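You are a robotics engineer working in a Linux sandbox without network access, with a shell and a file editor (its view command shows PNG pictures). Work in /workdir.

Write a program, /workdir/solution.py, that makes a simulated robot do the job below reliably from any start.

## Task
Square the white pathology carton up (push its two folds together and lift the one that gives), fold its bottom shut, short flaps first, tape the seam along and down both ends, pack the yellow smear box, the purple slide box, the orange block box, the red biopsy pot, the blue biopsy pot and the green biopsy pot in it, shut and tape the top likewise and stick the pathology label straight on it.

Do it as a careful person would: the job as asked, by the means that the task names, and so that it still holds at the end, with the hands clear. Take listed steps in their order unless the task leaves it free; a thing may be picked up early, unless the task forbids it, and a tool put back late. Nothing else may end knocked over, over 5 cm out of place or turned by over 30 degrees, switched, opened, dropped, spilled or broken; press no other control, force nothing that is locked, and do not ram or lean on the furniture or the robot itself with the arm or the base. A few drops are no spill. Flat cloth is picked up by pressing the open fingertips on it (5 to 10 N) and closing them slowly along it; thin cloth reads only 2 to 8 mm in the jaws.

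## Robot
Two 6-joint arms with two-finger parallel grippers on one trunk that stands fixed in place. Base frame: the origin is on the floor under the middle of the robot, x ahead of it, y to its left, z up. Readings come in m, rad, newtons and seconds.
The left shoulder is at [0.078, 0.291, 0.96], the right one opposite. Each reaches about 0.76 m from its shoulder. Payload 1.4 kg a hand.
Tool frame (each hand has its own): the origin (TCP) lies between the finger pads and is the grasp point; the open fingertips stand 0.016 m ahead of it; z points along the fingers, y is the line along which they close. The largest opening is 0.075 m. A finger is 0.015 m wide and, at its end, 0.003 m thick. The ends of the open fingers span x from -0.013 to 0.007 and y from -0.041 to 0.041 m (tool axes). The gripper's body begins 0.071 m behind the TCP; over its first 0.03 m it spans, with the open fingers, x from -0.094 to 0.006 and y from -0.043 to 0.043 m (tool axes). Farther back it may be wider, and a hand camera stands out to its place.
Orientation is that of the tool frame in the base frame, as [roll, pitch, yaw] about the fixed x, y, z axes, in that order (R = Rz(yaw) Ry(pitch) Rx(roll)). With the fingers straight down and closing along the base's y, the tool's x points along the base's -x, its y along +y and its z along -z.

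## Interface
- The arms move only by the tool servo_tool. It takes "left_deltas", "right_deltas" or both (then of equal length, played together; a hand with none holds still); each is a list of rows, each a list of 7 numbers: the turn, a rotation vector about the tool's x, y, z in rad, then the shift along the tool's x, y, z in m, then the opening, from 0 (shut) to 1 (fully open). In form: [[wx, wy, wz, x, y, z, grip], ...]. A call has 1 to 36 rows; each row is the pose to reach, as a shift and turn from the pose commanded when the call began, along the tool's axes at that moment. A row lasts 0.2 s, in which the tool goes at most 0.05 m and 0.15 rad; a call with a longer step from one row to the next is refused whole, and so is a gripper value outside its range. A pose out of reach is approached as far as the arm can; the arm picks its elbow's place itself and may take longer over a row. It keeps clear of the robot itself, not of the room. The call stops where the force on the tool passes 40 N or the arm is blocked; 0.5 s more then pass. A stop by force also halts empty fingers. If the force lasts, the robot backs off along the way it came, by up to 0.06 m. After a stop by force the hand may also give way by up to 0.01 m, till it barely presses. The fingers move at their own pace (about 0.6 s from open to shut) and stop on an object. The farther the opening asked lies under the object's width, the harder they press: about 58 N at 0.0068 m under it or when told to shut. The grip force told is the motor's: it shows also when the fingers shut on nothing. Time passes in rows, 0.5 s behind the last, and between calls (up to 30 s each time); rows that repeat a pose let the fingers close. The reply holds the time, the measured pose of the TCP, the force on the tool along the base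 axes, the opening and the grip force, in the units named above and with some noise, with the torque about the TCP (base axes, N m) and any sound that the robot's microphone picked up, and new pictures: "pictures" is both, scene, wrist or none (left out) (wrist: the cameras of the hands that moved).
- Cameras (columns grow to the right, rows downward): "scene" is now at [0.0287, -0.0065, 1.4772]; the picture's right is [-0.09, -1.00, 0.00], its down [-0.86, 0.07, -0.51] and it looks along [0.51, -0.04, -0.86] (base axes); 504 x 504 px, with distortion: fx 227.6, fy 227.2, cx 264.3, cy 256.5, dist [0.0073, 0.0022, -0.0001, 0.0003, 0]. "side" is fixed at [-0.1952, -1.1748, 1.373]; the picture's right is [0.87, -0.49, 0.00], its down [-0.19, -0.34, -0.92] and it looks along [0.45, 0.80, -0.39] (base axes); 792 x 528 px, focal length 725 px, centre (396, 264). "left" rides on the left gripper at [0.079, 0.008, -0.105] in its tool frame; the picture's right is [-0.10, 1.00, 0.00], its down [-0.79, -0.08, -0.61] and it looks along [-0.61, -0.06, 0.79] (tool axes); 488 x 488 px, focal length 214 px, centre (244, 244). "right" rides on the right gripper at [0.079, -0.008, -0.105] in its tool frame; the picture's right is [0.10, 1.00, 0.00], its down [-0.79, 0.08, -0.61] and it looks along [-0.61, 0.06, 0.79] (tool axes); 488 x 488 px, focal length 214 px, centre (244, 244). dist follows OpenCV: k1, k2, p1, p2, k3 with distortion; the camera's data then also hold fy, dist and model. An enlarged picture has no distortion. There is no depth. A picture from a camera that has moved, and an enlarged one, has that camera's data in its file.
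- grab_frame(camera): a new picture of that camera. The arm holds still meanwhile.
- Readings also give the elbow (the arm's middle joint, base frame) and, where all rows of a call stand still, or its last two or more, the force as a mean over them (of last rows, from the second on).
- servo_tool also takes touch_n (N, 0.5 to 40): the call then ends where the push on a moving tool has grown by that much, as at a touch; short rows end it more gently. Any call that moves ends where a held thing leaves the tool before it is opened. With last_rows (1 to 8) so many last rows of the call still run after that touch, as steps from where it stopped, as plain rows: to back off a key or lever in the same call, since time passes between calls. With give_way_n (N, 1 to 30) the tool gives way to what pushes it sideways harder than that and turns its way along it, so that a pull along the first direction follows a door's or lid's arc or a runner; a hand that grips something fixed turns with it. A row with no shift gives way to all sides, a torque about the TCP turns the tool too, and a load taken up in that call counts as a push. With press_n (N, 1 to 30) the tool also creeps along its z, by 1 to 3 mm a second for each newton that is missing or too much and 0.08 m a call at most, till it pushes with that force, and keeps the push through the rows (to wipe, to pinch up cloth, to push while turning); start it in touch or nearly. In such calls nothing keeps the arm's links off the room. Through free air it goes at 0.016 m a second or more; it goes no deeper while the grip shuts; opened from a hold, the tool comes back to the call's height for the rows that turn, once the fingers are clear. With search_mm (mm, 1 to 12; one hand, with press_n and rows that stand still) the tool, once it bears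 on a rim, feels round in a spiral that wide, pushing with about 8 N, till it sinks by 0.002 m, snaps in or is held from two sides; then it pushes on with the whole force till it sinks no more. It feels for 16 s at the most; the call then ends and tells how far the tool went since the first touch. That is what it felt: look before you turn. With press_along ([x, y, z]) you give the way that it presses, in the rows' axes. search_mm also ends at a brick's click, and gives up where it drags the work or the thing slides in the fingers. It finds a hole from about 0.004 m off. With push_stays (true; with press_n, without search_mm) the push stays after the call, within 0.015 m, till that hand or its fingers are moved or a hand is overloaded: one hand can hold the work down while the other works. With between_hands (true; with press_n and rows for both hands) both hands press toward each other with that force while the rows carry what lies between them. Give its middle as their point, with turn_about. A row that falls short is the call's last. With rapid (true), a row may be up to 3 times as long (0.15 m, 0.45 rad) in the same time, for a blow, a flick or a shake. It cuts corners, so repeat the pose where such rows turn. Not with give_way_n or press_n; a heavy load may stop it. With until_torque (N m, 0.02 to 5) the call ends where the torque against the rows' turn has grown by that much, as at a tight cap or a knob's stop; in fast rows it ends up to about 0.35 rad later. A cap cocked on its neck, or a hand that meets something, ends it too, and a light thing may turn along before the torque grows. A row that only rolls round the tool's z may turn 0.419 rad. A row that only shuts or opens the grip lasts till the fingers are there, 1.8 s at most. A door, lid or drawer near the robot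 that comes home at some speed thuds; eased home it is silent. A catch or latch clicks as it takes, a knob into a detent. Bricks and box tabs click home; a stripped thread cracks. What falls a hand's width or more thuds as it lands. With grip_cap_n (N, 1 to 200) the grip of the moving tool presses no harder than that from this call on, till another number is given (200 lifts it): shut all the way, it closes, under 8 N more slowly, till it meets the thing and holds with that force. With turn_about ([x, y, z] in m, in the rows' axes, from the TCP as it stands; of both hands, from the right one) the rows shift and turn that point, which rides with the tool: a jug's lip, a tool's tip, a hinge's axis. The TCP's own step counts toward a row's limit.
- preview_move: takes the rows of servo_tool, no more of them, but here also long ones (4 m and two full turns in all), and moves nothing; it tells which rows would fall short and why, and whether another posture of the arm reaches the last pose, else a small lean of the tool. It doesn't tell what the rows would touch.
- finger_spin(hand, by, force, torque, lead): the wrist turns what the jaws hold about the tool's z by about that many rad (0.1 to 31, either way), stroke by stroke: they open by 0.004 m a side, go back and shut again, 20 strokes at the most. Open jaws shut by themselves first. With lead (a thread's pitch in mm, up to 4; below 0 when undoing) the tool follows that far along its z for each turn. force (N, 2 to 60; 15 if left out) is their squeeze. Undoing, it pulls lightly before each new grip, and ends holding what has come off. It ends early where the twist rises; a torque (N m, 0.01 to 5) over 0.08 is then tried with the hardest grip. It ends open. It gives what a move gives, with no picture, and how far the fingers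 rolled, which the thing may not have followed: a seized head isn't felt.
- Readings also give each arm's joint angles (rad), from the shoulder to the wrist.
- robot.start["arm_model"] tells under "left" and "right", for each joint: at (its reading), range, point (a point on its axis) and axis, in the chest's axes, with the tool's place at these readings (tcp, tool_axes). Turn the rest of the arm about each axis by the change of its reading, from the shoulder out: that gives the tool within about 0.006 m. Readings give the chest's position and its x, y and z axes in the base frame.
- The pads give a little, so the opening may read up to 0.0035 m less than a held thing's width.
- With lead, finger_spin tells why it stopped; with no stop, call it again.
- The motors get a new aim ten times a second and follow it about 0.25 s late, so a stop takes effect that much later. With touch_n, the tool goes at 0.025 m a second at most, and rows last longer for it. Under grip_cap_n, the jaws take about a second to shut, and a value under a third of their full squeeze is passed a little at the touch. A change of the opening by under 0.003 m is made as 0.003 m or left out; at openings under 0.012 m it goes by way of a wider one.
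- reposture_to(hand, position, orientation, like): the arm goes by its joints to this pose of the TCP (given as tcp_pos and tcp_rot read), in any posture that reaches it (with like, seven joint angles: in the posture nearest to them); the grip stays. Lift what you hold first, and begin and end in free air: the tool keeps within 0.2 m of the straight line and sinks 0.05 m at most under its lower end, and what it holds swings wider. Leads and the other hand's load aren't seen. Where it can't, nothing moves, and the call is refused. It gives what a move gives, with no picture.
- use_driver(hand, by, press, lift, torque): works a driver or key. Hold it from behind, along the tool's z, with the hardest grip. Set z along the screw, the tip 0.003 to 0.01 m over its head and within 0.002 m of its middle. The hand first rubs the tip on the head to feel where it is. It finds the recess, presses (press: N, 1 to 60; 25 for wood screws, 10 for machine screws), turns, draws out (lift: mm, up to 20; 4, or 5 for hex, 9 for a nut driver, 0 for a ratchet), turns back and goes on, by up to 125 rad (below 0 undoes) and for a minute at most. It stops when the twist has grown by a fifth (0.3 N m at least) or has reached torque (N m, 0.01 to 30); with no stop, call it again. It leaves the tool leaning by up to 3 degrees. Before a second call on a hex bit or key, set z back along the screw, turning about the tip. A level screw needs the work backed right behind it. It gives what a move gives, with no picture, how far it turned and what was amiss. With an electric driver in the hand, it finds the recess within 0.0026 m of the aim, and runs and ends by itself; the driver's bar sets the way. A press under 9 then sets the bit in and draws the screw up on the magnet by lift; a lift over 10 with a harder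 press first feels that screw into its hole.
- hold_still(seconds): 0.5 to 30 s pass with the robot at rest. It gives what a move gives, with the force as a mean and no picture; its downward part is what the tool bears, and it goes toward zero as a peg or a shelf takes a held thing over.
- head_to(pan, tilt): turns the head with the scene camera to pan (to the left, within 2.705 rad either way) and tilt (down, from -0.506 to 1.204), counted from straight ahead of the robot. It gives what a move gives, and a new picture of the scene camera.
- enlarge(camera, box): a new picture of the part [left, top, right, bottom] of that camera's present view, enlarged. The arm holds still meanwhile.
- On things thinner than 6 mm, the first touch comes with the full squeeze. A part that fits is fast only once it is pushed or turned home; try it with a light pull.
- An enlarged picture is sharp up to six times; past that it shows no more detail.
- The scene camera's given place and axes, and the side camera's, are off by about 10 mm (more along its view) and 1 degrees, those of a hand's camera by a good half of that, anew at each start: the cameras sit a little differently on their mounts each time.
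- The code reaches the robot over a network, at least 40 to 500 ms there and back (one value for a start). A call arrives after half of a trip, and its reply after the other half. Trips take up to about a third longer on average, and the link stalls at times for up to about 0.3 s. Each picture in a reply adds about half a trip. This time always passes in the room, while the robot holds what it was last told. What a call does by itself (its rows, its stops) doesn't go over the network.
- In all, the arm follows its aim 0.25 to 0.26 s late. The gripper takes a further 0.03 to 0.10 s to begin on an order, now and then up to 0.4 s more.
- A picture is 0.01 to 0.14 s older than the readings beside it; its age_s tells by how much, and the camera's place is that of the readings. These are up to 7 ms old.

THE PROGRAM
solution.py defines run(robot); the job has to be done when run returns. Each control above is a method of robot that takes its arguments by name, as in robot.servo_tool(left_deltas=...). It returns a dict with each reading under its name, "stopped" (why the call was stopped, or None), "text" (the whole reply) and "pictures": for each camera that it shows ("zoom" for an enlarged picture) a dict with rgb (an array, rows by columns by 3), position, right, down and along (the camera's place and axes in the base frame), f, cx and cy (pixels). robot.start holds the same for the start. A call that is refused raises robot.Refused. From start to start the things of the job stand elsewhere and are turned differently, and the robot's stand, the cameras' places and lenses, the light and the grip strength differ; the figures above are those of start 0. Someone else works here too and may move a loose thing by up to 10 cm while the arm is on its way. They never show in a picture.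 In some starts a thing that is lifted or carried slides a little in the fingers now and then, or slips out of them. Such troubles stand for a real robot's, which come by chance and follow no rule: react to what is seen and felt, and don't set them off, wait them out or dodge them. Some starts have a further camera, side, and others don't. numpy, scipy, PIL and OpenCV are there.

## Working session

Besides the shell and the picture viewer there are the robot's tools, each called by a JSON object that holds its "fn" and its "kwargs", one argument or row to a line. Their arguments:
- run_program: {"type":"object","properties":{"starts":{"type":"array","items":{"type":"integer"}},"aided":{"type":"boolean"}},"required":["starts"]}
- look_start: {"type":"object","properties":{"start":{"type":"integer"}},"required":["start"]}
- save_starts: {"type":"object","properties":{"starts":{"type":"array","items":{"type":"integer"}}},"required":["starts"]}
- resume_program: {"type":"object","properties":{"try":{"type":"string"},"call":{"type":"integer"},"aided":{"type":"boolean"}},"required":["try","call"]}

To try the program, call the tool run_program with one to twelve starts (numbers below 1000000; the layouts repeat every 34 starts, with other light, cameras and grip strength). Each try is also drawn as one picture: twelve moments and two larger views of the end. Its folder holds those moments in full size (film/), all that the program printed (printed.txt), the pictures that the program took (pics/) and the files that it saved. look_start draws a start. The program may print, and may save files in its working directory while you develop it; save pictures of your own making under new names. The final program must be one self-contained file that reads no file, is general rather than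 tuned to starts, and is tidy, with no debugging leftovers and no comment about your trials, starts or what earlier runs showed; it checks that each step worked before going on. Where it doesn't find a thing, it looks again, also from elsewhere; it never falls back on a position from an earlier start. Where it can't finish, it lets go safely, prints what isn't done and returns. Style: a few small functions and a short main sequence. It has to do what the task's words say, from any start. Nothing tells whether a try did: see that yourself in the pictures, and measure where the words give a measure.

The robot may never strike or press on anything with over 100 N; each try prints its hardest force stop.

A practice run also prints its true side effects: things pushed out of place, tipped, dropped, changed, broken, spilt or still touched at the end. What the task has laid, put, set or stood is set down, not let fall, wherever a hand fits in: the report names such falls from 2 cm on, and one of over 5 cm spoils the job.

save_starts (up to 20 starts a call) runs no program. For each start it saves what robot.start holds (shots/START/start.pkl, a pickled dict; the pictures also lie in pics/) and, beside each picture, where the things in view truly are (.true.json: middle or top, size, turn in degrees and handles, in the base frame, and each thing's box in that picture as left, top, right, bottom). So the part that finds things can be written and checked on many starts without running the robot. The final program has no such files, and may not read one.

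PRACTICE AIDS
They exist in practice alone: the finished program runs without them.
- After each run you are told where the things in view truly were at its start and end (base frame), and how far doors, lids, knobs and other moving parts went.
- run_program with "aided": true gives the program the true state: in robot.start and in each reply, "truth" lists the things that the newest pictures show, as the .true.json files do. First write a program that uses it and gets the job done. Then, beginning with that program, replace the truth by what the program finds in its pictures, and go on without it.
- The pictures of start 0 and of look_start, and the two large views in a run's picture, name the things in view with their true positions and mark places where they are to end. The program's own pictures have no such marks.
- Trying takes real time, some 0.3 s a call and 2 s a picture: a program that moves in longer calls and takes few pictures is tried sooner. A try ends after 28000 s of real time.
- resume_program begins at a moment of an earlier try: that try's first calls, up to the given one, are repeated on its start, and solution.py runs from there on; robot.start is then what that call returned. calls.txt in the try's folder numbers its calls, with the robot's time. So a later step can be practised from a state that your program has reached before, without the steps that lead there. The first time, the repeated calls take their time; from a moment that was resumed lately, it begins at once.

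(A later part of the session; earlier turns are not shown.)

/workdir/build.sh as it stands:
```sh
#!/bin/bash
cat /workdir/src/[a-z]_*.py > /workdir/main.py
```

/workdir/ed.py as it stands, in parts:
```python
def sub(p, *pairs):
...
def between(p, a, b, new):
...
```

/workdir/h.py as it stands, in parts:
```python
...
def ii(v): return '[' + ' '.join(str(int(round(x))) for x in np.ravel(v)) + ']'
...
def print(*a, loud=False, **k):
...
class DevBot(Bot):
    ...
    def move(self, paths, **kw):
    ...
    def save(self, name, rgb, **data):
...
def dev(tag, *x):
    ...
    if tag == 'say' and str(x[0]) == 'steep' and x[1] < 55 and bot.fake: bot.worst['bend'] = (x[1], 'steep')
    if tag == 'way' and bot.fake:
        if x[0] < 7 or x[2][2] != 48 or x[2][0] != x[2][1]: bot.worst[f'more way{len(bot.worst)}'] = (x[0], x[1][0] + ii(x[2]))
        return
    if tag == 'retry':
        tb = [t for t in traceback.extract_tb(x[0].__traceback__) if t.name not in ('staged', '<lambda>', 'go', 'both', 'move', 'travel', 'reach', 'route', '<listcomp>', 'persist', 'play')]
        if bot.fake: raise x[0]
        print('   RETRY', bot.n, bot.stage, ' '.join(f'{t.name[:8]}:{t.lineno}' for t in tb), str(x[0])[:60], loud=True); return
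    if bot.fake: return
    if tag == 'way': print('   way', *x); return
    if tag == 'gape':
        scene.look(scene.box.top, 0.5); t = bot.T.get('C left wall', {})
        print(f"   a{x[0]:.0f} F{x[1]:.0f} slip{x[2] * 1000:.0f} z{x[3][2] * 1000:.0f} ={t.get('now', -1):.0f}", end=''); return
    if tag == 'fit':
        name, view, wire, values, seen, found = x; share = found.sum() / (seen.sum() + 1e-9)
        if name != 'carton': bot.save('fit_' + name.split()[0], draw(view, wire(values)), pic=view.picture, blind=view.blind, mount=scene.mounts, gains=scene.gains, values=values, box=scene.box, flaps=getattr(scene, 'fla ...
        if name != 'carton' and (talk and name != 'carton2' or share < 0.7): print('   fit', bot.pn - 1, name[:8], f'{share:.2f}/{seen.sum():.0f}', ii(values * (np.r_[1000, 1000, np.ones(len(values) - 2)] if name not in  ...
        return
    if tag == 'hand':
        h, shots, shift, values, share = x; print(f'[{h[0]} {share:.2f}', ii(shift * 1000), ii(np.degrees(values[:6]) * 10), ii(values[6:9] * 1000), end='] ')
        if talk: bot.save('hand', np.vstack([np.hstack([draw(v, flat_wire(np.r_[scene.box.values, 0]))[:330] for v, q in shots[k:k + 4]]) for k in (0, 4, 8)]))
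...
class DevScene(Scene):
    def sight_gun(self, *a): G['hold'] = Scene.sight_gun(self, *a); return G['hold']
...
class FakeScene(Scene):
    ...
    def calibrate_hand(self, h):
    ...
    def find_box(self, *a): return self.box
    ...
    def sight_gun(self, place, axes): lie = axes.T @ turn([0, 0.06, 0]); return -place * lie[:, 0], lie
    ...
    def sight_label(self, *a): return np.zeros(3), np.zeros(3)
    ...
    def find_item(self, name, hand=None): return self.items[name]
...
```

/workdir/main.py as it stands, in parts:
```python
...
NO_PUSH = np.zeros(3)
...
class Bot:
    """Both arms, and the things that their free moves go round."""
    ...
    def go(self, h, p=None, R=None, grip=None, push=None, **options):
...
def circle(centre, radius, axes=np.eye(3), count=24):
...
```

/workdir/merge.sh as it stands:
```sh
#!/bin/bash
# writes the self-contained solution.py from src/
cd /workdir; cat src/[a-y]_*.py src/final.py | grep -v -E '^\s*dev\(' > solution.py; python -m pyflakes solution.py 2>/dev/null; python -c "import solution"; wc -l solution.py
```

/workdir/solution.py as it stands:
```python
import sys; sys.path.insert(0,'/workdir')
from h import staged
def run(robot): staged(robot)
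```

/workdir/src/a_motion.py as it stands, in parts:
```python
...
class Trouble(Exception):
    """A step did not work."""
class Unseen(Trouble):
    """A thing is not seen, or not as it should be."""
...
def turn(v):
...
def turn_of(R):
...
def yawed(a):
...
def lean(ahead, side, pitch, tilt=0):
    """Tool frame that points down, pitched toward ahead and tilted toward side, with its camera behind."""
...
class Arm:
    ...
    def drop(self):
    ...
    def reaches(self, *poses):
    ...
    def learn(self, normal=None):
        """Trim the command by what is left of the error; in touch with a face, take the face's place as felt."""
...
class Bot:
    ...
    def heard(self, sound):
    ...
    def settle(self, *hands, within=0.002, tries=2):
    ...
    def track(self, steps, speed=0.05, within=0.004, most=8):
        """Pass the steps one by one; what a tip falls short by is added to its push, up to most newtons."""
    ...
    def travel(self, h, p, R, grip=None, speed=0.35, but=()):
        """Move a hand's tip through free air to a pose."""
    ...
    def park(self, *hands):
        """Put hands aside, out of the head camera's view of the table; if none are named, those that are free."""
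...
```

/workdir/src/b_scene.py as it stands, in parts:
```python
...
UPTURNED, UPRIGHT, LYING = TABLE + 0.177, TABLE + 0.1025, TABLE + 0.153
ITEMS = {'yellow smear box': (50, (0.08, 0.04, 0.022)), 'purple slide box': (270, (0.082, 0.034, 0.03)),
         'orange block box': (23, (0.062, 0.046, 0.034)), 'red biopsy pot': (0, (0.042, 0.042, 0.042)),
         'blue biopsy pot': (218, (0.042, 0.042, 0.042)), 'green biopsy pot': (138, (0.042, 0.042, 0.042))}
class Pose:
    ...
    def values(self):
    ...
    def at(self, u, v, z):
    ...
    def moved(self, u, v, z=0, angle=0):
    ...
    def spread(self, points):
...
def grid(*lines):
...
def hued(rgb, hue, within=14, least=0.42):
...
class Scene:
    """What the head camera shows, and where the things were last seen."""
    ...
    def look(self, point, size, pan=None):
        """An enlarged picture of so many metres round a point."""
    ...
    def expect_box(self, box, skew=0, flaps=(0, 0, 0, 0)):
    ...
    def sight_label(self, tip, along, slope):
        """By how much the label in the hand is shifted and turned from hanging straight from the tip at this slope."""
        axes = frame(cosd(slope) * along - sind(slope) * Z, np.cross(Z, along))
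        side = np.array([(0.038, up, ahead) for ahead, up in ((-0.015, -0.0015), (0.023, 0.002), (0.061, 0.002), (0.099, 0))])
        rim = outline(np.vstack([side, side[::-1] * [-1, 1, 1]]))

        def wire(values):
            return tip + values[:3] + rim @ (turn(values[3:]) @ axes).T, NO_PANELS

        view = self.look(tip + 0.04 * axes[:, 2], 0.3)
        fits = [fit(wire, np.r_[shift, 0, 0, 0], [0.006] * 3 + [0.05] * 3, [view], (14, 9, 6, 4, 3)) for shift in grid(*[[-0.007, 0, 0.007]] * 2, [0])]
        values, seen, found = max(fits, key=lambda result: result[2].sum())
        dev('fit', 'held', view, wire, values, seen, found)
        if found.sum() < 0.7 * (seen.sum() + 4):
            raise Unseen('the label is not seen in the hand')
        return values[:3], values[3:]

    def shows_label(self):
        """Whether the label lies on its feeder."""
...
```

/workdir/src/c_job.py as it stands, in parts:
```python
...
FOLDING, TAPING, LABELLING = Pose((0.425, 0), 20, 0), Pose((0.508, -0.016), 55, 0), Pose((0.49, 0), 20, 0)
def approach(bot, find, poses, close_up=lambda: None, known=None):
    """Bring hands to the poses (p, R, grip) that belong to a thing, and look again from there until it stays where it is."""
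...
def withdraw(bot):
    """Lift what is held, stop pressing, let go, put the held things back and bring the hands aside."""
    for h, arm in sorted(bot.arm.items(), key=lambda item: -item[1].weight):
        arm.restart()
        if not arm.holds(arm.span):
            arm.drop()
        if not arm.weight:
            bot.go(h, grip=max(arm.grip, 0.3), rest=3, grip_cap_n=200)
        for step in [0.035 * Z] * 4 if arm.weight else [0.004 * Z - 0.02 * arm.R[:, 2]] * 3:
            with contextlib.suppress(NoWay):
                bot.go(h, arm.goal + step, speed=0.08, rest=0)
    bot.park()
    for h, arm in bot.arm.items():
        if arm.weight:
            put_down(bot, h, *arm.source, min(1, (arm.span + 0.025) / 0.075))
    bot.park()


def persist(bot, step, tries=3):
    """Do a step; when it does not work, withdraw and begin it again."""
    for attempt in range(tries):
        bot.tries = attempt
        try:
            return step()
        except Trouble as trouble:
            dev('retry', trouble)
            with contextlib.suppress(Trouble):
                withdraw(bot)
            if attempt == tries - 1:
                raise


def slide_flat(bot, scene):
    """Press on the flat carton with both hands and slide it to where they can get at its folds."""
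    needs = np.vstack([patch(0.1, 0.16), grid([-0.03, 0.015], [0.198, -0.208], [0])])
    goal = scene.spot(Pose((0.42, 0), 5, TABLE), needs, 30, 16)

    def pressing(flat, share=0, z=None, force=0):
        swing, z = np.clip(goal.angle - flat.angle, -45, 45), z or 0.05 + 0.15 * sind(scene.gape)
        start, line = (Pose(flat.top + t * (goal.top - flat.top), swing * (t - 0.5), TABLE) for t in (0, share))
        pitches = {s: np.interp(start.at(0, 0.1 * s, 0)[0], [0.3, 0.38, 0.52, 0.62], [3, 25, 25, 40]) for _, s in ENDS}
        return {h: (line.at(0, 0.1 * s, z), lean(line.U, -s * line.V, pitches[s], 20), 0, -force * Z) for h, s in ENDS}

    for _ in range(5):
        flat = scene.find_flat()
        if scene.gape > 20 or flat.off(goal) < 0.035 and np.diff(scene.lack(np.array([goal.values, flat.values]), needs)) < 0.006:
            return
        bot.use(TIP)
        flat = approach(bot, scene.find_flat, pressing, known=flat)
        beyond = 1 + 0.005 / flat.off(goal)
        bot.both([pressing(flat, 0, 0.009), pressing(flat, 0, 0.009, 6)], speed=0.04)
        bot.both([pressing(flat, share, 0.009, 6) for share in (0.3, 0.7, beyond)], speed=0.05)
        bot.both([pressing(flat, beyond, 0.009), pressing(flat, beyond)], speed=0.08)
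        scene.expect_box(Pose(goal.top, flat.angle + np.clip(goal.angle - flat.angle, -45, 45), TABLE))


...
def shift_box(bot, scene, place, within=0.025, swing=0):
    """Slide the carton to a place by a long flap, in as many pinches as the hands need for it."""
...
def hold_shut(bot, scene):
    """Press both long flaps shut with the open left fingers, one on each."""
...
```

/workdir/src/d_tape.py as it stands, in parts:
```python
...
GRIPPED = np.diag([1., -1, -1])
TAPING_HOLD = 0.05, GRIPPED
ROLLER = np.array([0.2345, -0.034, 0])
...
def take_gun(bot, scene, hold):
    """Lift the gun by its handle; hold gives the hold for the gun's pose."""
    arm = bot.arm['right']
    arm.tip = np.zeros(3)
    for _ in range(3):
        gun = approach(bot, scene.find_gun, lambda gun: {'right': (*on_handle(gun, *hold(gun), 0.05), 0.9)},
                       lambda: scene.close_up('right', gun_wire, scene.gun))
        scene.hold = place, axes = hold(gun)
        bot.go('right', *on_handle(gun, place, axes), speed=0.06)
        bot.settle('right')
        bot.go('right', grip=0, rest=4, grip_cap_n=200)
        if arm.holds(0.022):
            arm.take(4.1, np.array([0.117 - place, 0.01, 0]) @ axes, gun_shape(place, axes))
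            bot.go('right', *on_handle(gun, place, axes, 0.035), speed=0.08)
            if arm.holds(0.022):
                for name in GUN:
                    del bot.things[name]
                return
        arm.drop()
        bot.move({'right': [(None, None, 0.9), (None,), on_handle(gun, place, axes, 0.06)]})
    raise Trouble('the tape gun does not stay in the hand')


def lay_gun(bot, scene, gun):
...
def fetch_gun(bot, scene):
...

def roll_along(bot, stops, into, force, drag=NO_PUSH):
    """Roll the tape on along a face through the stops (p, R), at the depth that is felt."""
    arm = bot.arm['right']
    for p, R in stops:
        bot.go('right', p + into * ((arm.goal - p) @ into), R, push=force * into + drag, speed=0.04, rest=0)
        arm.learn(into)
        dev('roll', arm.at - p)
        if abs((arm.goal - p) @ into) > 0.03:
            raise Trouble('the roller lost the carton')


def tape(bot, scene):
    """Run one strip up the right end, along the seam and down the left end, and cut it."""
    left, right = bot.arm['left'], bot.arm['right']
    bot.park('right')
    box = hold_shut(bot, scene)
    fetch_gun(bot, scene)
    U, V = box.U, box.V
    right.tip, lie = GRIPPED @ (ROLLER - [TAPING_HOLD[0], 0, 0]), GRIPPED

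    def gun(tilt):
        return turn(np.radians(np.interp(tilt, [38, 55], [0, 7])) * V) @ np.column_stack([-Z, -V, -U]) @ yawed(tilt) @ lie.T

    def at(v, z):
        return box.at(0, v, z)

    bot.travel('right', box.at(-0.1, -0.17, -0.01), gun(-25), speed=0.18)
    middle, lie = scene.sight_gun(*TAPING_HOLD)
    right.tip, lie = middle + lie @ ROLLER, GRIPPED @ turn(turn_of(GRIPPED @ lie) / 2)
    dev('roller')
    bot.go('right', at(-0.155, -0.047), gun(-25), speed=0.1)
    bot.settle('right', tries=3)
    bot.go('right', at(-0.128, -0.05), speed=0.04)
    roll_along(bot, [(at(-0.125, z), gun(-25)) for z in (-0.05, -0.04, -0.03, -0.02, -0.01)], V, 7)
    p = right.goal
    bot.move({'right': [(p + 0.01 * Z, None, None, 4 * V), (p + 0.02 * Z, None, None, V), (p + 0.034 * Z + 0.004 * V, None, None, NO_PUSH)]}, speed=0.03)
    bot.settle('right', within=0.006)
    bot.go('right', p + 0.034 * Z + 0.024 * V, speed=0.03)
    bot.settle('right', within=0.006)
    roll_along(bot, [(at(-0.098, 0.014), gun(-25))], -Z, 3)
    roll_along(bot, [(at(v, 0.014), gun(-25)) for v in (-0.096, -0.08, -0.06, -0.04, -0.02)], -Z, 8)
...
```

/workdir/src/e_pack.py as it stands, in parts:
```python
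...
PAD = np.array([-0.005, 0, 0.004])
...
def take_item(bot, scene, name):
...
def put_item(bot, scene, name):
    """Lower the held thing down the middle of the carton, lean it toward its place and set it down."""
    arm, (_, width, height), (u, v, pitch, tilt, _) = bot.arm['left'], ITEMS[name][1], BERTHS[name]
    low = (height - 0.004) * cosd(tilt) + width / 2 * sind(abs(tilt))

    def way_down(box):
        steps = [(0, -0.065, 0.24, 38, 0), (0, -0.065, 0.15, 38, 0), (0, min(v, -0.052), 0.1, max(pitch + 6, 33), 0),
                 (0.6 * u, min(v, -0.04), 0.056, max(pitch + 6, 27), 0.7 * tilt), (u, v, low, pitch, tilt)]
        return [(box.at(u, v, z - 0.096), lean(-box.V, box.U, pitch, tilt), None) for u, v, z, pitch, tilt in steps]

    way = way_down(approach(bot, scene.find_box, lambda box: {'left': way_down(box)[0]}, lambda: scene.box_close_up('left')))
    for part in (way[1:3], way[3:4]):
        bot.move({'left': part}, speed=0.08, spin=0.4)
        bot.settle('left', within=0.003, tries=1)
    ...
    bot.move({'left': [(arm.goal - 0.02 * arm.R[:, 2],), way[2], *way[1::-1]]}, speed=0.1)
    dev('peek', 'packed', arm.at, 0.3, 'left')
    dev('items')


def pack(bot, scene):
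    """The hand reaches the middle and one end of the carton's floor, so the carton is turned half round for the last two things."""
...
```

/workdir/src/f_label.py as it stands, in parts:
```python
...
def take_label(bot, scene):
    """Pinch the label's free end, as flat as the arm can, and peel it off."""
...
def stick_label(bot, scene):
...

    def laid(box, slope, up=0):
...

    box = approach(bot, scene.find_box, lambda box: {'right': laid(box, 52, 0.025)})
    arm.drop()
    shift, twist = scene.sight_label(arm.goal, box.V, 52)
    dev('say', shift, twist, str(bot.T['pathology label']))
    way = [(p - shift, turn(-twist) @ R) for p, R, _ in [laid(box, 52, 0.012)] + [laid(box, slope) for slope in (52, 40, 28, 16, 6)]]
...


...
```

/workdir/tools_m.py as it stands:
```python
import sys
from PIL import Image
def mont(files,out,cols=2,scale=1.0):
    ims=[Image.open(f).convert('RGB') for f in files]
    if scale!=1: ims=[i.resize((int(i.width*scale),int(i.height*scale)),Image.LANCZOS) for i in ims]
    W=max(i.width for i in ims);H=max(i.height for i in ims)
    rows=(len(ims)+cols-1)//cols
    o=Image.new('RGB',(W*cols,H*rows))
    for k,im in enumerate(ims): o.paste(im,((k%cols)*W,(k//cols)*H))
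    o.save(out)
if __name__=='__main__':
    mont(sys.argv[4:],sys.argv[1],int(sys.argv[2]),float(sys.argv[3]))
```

```bash
cd /workdir; ls runs | tail -30; ls runs/107_start*/ | grep -i -E "packed|taped|up\.|runs" | head -60
```

```text
105_start12
105_start26
105_start28
105_start5
106_start0
106_start12
106_start19
106_start23
106_start26
106_start28
106_start33
106_start5
107_start0
107_start12
107_start19
107_start2
107_start23
107_start26
107_start28
107_start33
107_start5
107_start9
108_start0
108_start12
108_start19
108_start2
108_start23
108_start28
108_start5
108_start9
runs/107_start0/:
p073_taped.pkl
p073_taped.png
p087_packed.pkl
p087_packed.png
p093_packed.pkl
p093_packed.png
runs/107_start12/:
p071_taped.pkl
p071_taped.png
p085_packed.pkl
p085_packed.png
p091_packed.pkl
p091_packed.png
p097_packed.pkl
p097_packed.png
p103_packed.pkl
p103_packed.png
p118_packed.pkl
p118_packed.png
p124_packed.pkl
p124_packed.png
runs/107_start19/:
runs/107_start2/:
p099_taped.pkl
p099_taped.png
runs/107_start23/:
runs/107_start26/:
runs/107_start28/:
runs/107_start33/:
runs/107_start5/:
runs/107_start9/:
```

```bash
cd /workdir && python tools_m.py v/a.png 3 0.9 runs/107_start12/p0{85,91,97}_packed.png runs/107_start12/p1{03,18,24}_packed.png; ls runs/104_start*/ | grep -E "up|rubbed|laid|runs|taped"
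```

```text
runs/104_start0/:
runs/104_start12/:
runs/104_start23/:
runs/104_start26/:
runs/104_start28/:
runs/104_start6/:
```

View /workdir/v/a.png

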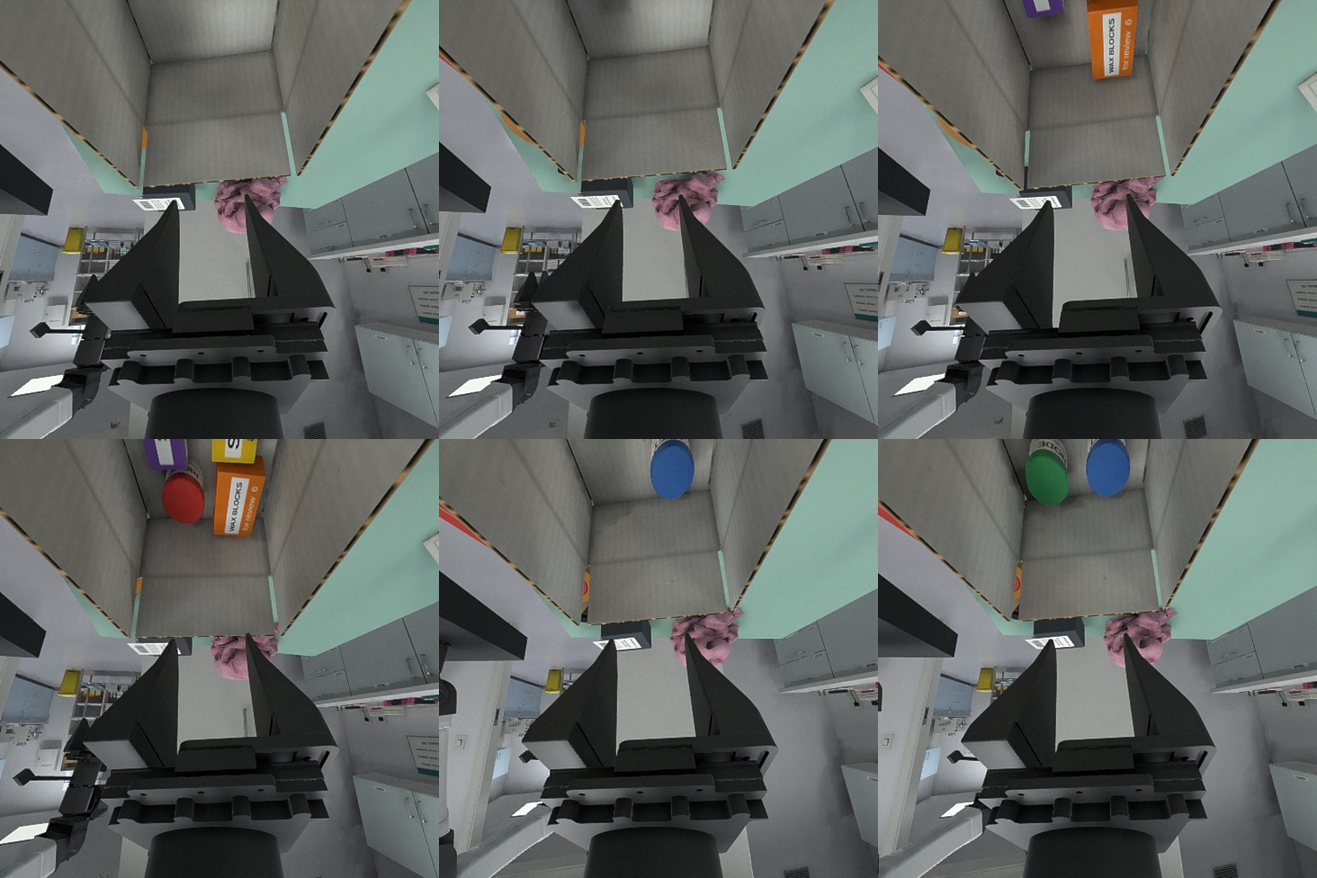

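```bash
cd /workdir && cp -r src old_src14 && cat > /tmp/e.py <<'EOF'
from ed import *
between('src/d_tape.py', "def roll_along(", None, '''def roll_along(bot, stops, into, force, drag=NO_PUSH):
    """Roll the tape on along a face through the stops (p, R), at the depth that is felt."""
    arm = bot.arm['right']
    for p, R in stops:
        bot.go('right', p + into * ((arm.goal - p) @ into), R, push=force * into + drag, speed=0.04, rest=0)
        arm.learn(into)
        dev('roll', arm.at - p)
        if abs((arm.goal - p) @ into) > 0.035:
            raise Trouble('the roller has lost the carton')


def tape_up(bot, box, gun):
    """Roll the tape up the right end, and bring the roller round the edge without pressing on it."""
    arm, V = bot.arm['right'], box.V
    bot.go('right', box.at(0, -0.155, -0.047), gun(-25), speed=0.1)
    bot.settle('right', tries=3)
    bot.go('right', box.at(0, -0.128, -0.05), speed=0.04)
    roll_along(bot, [(box.at(0, -0.125, z), gun(-25)) for z in (-0.05, -0.04, -0.03, -0.02, -0.01)], V, 7)
    p = arm.goal
    bot.move({'right': [(p + 0.01 * Z, None, None, 4 * V), (p + 0.02 * Z, None, None, V), (p + 0.034 * Z + 0.004 * V, None, None, NO_PUSH)]}, speed=0.03)
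    bot.settle('right', within=0.006)
    bot.go('right', p + 0.034 * Z + 0.024 * V, speed=0.03)
    bot.settle('right', within=0.006)


def tape_along(bot, box, gun):
    """Roll the tape along the seam; half way the left fingers make room, and hold the carton down beside it."""
    askew = box.moved(0, 0, 0, -18)
    roll_along(bot, [(box.at(0, -0.098, 0.014), gun(-25))], -Z, 3)
    roll_along(bot, [(box.at(0, v, 0.014), gun(-25)) for v in (-0.096, -0.08, -0.06, -0.04, -0.02)], -Z, 8)
    bot.move({'left': [(None, None, None, NO_PUSH), (bot.arm['left'].goal + 0.025 * Z,),
                       (box.at(0.063, 0.05, 0.03), lean(-askew.V, askew.U, 56, -45), 0), (box.at(0.063, 0.05, 0.015),)]}, speed=0.08)
    bot.settle('left')
    bot.move({'left': [(box.at(0.063, 0.05, 0.003),), (None, None, None, -18 * Z)]}, speed=0.04)
    dev('beside')
    roll_along(bot, [(box.at(0, v, 0.014), gun(tilt)) for v, tilt in ((0, -20), (0.02, -10), (0.04, 0), (0.06, 15), (0.08, 28), (0.098, 38))], -Z, 8)


def tape_down(bot, box, gun):
    """Bring the roller round the far edge, roll the tape down the left end, and tilt the gun until its blade cuts."""
    arm, V = bot.arm['right'], box.V
    p = arm.goal
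    steep = max(tilt for tilt in (46, 50, 54, 58) if tilt == 46 or arm.reaches((box.at(0, 0.11, -0.065), gun(tilt)), (box.at(0, 0.13, -0.02), gun(tilt))))
    dev('say', 'steep', steep)
    bot.move({'right': [(p + 0.008 * V, None, None, -3 * Z), (p + 0.02 * V, None, None, NO_PUSH)]}, speed=0.03)
    for beyond in (0.035, 0.047, 0.059):
        bot.go('right', p + beyond * V - 0.006 * Z, gun(46), push=NO_PUSH, speed=0.03)
        bot.track([{'right': (p + beyond * V - 0.032 * Z, gun(steep), None, NO_PUSH)}], speed=0.03, within=0.003, most=3)
        dev('roll', arm.at - arm.goal)
        if arm.at[2] < p[2] - 0.02:
            break
    down = (arm.goal - box.top)[2]
    bot.go('left', push=4 * V - 18 * Z)
    roll_along(bot, [(box.at(0, 0.125, down), gun(steep))], -V, 2, -1.5 * Z)
    roll_along(bot, [(box.at(0, 0.125, down - z), gun(steep)) for z in (0, 0.01, 0.02, 0.03, 0.04)], -V, 6, -1.5 * Z)
    dev('rolled')
    for tilt in (48, 40, 32, 24):
        bot.go('right', R=gun(tilt), push=-4 * V, spin=0.3)
        dev('cut', tilt)
        if bot.heard('snap'):
            break
    bot.move({'right': [(None, None, None, NO_PUSH), (arm.goal + 0.02 * V, gun(42)), (arm.goal + 0.02 * V + 0.1 * Z, gun(20))]}, speed=0.08)


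def tape(bot, scene):
    """Hold the long flaps shut, and run one strip up the right end, along the seam and down the left end."""
    def gun(tilt):
        return turn(np.radians(np.interp(tilt, [38, 55], [0, 7])) * box.V) @ np.column_stack([-Z, -box.V, -box.U]) @ yawed(tilt) @ lie.T

    left, right = bot.arm['left'], bot.arm['right']
    shift_box(bot, scene, TAPING, 0.04)
    bot.park('right')
    box = hold_shut(bot, scene)
    fetch_gun(bot, scene)
    right.tip, lie = GRIPPED @ (ROLLER - [TAPING_HOLD[0], 0, 0]), GRIPPED
    bot.travel('right', box.at(-0.1, -0.17, -0.01), gun(-25), speed=0.18)
    middle, lie = scene.sight_gun(*TAPING_HOLD)
    right.tip, lie = middle + lie @ ROLLER, GRIPPED @ turn(turn_of(GRIPPED @ lie) / 2)
    dev('roller')
    for part in (tape_up, tape_along, tape_down):
        part(bot, box, gun)
    dev('taped')
    bot.move({'left': [(None, None, None, NO_PUSH), (left.goal + 0.04 * (Z + box.U),)]})
    bot.park('left')
    lay_gun(bot, scene, scene.rest)
    bot.park()
    if not scene.shows_tape():
        raise Trouble('the seam is not taped')
''')

sub('src/e_pack.py',
("    del bot.things[name]\n", "    bot.things.pop(name)\n"),
("    dev('peek', 'packed', arm.at, 0.3, 'left')\n    dev('items')\n", ""))
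between('src/e_pack.py', "def pack(", None, '''def lies_inside(bot, scene, name):
    """Look down into the carton for a thing."""
    box, arm = scene.find_box(), bot.arm['left']
    arm.tip = PAD
    poses = [(box.at(0, 0.035 + 0.003 * pitch, 0.115), lean(-box.V, box.U, pitch)) for pitch in (0, 8, 16, 24)]
    bot.travel('left', *next((pose for pose in poses if arm.reaches(pose)), poses[-1]), 1)
    view, floor = scene.hand_view('left'), box.spread(grid(np.linspace(-0.065, 0.065, 27), np.linspace(-0.1, 0.1, 41), [-0.08]))
    count = hued(view.sample(view.rgb, view.project(floor[view.shows(floor)])), ITEMS[name][0], 11, 0.4).sum()
    dev('inside', view, floor, count)
    return count > 6


def pack(bot, scene, name):
    bot.park('right')
    if not (bot.tries and lies_inside(bot, scene, name)):
        take_item(bot, scene, name)
        put_item(bot, scene, name)
        if not lies_inside(bot, scene, name):
            raise Trouble(f'the {name} is not in the carton')


def swap_ends(bot, scene):
    """The hand reaches only the middle and one end of the carton's floor, so the carton is turned until its ends change places."""
    shift_box(bot, scene, FOLDING.moved(0.02, 0, 0, 85), 0.05)
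    scene.expect_box(scene.box.moved(0, 0, 0, -180))
''')
sub('src/e_pack.py', ("    bot.things.pop(name)\n", "    del bot.things[name]\n"))

sub('src/f_label.py',
('''    box = approach(bot, scene.find_box, lambda box: {'right': laid(box, 52, 0.025)})
    arm.drop()
    shift, twist = scene.sight_label(arm.goal, box.V, 52)
''', '''    if not len(arm.cargo):
        take_label(bot, scene)
    box = approach(bot, scene.find_box, lambda box: {'right': laid(box, 52, 0.025)})
    arm.drop()
    shift, twist = scene.sight_label(arm.goal, box.V, 52)
'''))
sub('src/b_scene.py',
('''        if found.sum() < 0.7 * (seen.sum() + 4):
            raise Unseen('the label is not seen in the hand')
        return values[:3], values[3:]
''', '''        if found.sum() > 0.7 * (seen.sum() + 4):
            return values[:3], values[3:]
        if self.shows_label():
            raise Trouble('the label has not come off its feeder')
        return np.zeros((2, 3))
'''))
sub('src/c_job.py',
('''    """Lift what is held, stop pressing, let go, put the held things back and bring the hands aside."""''',
 '''    """Lift what is held, stop pressing, let go, put the held things back (but for the label) and bring the hands aside."""'''),
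("        if not arm.weight:\n            bot.go(h, grip=max", "        if not len(arm.cargo):\n            bot.go(h, grip=max"))
between('src/c_job.py', "def persist(", "def slide_flat(", "")
EOF
python /tmp/e.py && rm src/y_steps.py && cat > src/final.py <<'EOF'
EOF
rm src/final.py; cat > src/y_job.py <<'EOF'


# ---------------------------------------------------------------- the job

def survey(bot, scene):
    bot.park()
    scene.calibrate()
    scene.survey()


def calibrate(bot, scene, h):
    scene.calibrate_hand(h)


TRIES = 6
CONTENTS = [(pack, name) for name in ITEMS]
JOB = {'finding the things': [(survey,), (calibrate, 'left'), (calibrate, 'right')],
       'squaring the carton up': [(square_up,), (stand_up, UPTURNED)],
       'shutting and taping the bottom': [(fold_short_flaps,), (turn_gun,), (fold_long_flaps,), (tape,)],
       'packing': [(tip_over,), (stand_up, UPRIGHT), *CONTENTS[:4], (swap_ends,), (shift_box, FOLDING.moved(0, 0, 0, -8)), *CONTENTS[4:]],
       'shutting and taping the top': [(fold_short_flaps,), (fold_long_flaps,), (tape,), (return_gun,)],
       'labelling': [(turn_box,), (stick_label,), (rub_label,)]}


def persist(bot, scene, step, *details):
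    """Do a step; when it does not work, withdraw and begin it again."""
    for attempt in range(TRIES):
        bot.tries = attempt
        try:
            return step(bot, scene, *details)
        except Trouble as trouble:
            dev('retry', trouble)
            with contextlib.suppress(Trouble):
                withdraw(bot)
            if attempt == TRIES - 1:
                raise


def run(robot):
    bot = Bot(robot)
    scene = Scene(bot)
    for k, steps in enumerate(JOB.values()):
        try:
            for step in steps:
                persist(bot, scene, *step)
        except Trouble as trouble:
            print(f'Stopped: {trouble}. Not done:', ', '.join(list(JOB)[k:]))
            return
    print('Done.')
EOF
cat > src/z_main.py <<'EOF'


NAMES = 'survey calL calR square stand shorts gunturn longs tape tipover stand2 yellow purple orange red swap shift blue green shorts2 longs2 tape2 gunback turn stick rub'.split()
STEPS = [(name, lambda bot, scene, step=step: persist(bot, scene, *step)) for name, step in zip(NAMES, sum(JOB.values(), []))]
EOF
sed -i 's# src/final.py##' merge.sh
cat > /tmp/e.py <<'EOF'
from ed import *
sub('h.py',
("    if bot.fake: return\n    if tag == 'way'", """    if tag == 'stand':
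        if bot.fake and (x[0] != 'right' or x[1][1:] != [55, 0] or x[2] < 0.004): bot.worst['more stand'] = (x[0][0] + ii(x[1]), round(x[2], 3))
        if not bot.fake: print('   stand', *x)
        return
    if bot.fake: return
    if tag == 'tape': bot.save('tape', x[0].rgb.clip(0, 255).astype(np.uint8), pic=x[0].picture, mount=scene.mounts, gains=scene.gains, box=scene.box); print('  ', bot.pn - 1, 'tape', np.round(x[1], 2)); return
    if tag == 'inside':
        img = np.ascontiguousarray(x[0].rgb.clip(0, 255).astype(np.uint8))
        for u, v in x[0].project(x[1][x[0].shows(x[1])])[::7]: cv2.circle(img, (int(u), int(v)), 0, (255, 0, 255), -1)
        bot.save('inside', img, pic=x[0].picture); print('  ', bot.pn - 1, 'inside', x[2], end=''); tag = 'items'
    if tag == 'way'"""),
("        scene.look(scene.box.top, 0.5); t = bot.T.get('C left wall', {})\n", ""),
(""" z{x[3][2] * 1000:.0f} ={t.get('now', -1):.0f}\"""", """ z{x[3][2] * 1000:.0f}\""""),
("    def find_item(self, name, hand=None): return self.items[name]\n", """    def find_item(self, name, hand=None): return self.items[name]
    def shows_tape(self): return True
    def hand_view(self, h):
        class V:
            rgb = None
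            def shows(s, p): return np.ones(len(p), bool)
            def project(s, p): return p
            def sample(s, *a): return cv2.cvtColor(np.float32([[[c[0], 1, 1] for c in ITEMS.values()] * 9]), cv2.COLOR_HSV2RGB)[0] * 255
        return V()
"""))
EOF
python /tmp/e.py && cat merge.sh && NOROUTE=1 CUT=300 TAIL=40 G=-0.008 S=0 ./go.sh "" rub "all" 5
```

```text
#!/bin/bash
# writes the self-contained solution.py from src/
cd /workdir; cat src/[a-y]_*.py | grep -v -E '^\s*dev\(' > solution.py; python -m pyflakes solution.py 2>/dev/null; python -c "import solution"; wc -l solution.py
== survey 0.0s
== calL 0.9s
== calR 1.2s
== square lgap=0.023@touch_fo:1247 lslack=0.815@square_u:1296 rgap=0.009@touch_fo:1247 rslack=0.519@square_u:1300 0.7s
== stand more stand=r[-1 42 -20]@0.005 rgap=0.044@carry:1356 rslack=0.433@carry:1363 0.7s
== shorts lgap=0.036@fold_sho:1414 lslack=0.464@plough:1395 rgap=0.036@fold_sho:1414 rslack=0.354@fold_sho:1416 0.4s
== gunturn rgap=0.036@put_down:1178 rslack=0.636@take_gun:1651 rest=[30 -39 69]@0.013 0.4s
== longs lgap=0.028@fold_lon:1494 lslack=0.433@let_go:1444 rgap=0.059@fold_lon:1492 rslack=0.275@fold_lon:1496 0.4s
== tape lgap=0.02@tape_dow:1768 lslack=0.461@tape:1798 rgap=0.02@roll_alo:1720 rslack=0.466@put_down:1180 0.4s
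== tipover lgap=0.069@carry_cl:1563 lslack=0.383@clasp:1555 rgap=0.067@clasp:1555 rslack=0.506@clasp:1555 0.2s
== stand2 rgap=0.082@carry:1356 rslack=0.504@carry:1363 0.6s
== yellow lgap=0.095@put_item:1873 lslack=0.366@take_ite:1849 0.2s
== purple lgap=0.086@put_item:1873 lslack=0.548@put_item:1873 0.1s
== orange lgap=0.085@put_item:1866 lslack=0.682@put_item:1874 0.2s
== red lgap=0.033@take_ite:1841 lslack=0.556@take_ite:1843 0.1s
== swap lgap=0.078@shift_bo:1475 lslack=0.73@let_go:1444 0.3s
== shift rgap=0.078@pinch:1436 rslack=0.484@let_go:1444 0.3s
== blue lgap=0.082@put_item:1866 lslack=0.605@put_item:1874 0.1s
== green lgap=0.061@put_item:1868 lslack=0.605@put_item:1874 0.1s
== shorts2 lgap=0.036@fold_sho:1414 lslack=0.559@plough:1397 rgap=-0.009@plough:1391 rslack=0.611@plough:1395 0.4s
== longs2 lgap=0.028@fold_lon:1494 lslack=0.127@fold_lon:1498 rgap=0.056@fold_lon:1492 rslack=0.653@fold_lon:1496 0.4s
== tape2 lgap=0.035@tape_dow:1768 lslack=0.461@tape:1798 rgap=0.026@take_gun:1646 rslack=0.364@tape_dow:1773 0.4s
== gunback rgap=0.022@take_gun:1646 rslack=0.605@take_gun:1646 0.2s
== turn lgap=0.052@carry_cl:1563 lslack=0.383@clasp:1555 rgap=0.011@clasp:1555 rslack=0.506@clasp:1555 0.1s
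== stick rgap=0.073@take_lab:1937 rslack=0.249@take_lab:1937 0.1s
== rub lgap=0.149@rub_labe:1975 lslack=0.795@rub_labe:1979 0.1s
```

```bash
cd /workdir && time NOROUTE=1 CUT=330 TAIL=40 G=-0.012 S=0 ./go.sh "" rub "all" all
```

```text
1 | stand more stand=r[-1 42 0]@0.008
3 | stand more stand=r[-1 42 0]@0.008
4 | stand more stand=r[-1 42 0]@0.008
5 | stand more stand=r[-1 42 -20]@0.005 | gunturn rest=[30 -39 69]@0.013
6 | stand more stand=l[1 42 -20]@0.005
8 | stand more stand=r[-1 42 0]@0.008
9 | stand more stand=r[-1 42 0]@0.008
10 | stand more stand=r[-1 42 0]@0.008
14 | stand more stand=r[-1 42 0]@0.008
17 | stand more stand=r[-1 42 0]@0.008
18 | stand more stand=r[-1 42 0]@0.008
19 | stand more stand=r[-1 55 -20]@0.006 | stick bend=64@
20 | stand more stand=r[-1 42 -20]@0.005 | stick bend=56@
21 | yellow more yel=13@
23 | stand more stand=r[-1 55 0]@-1.0 | stand dev=10@rcarry:1362 | longs more way0=7@l[1 -1 48] | stand2 more stand=r[-1 55 -20]@0.006 | yellow dev=5@lput_item:1864 | purple dev=7@lput_item:1868 | orange dev=5@lput_item:1864 | red dev=5@lput_item:1864 | blue dev=8@lput_item:1874 | green dev=8@lput_item:1874
24 | stand more stand=r[-1 42 0]@0.008
26 | stand more stand=l[1 42 -20]@0.005
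28 | stand more stand=r[-1 42 0]@0.008
29 | stand more stand=r[-1 55 -20]@0.006
30 | stand more stand=r[-1 42 0]@0.008
31 | orange more ora=-20@
32 | stand more stand=r[-1 42 -20]@0.005 | gunturn rest=[26 -10 -59]@0.009
33 | gunturn rest=[35 -39 58]@0.012 | purple more pur=-26@ | stick bend=72@
real	2m54.386s
user	5m2.614s
sys	0m4.962s
```

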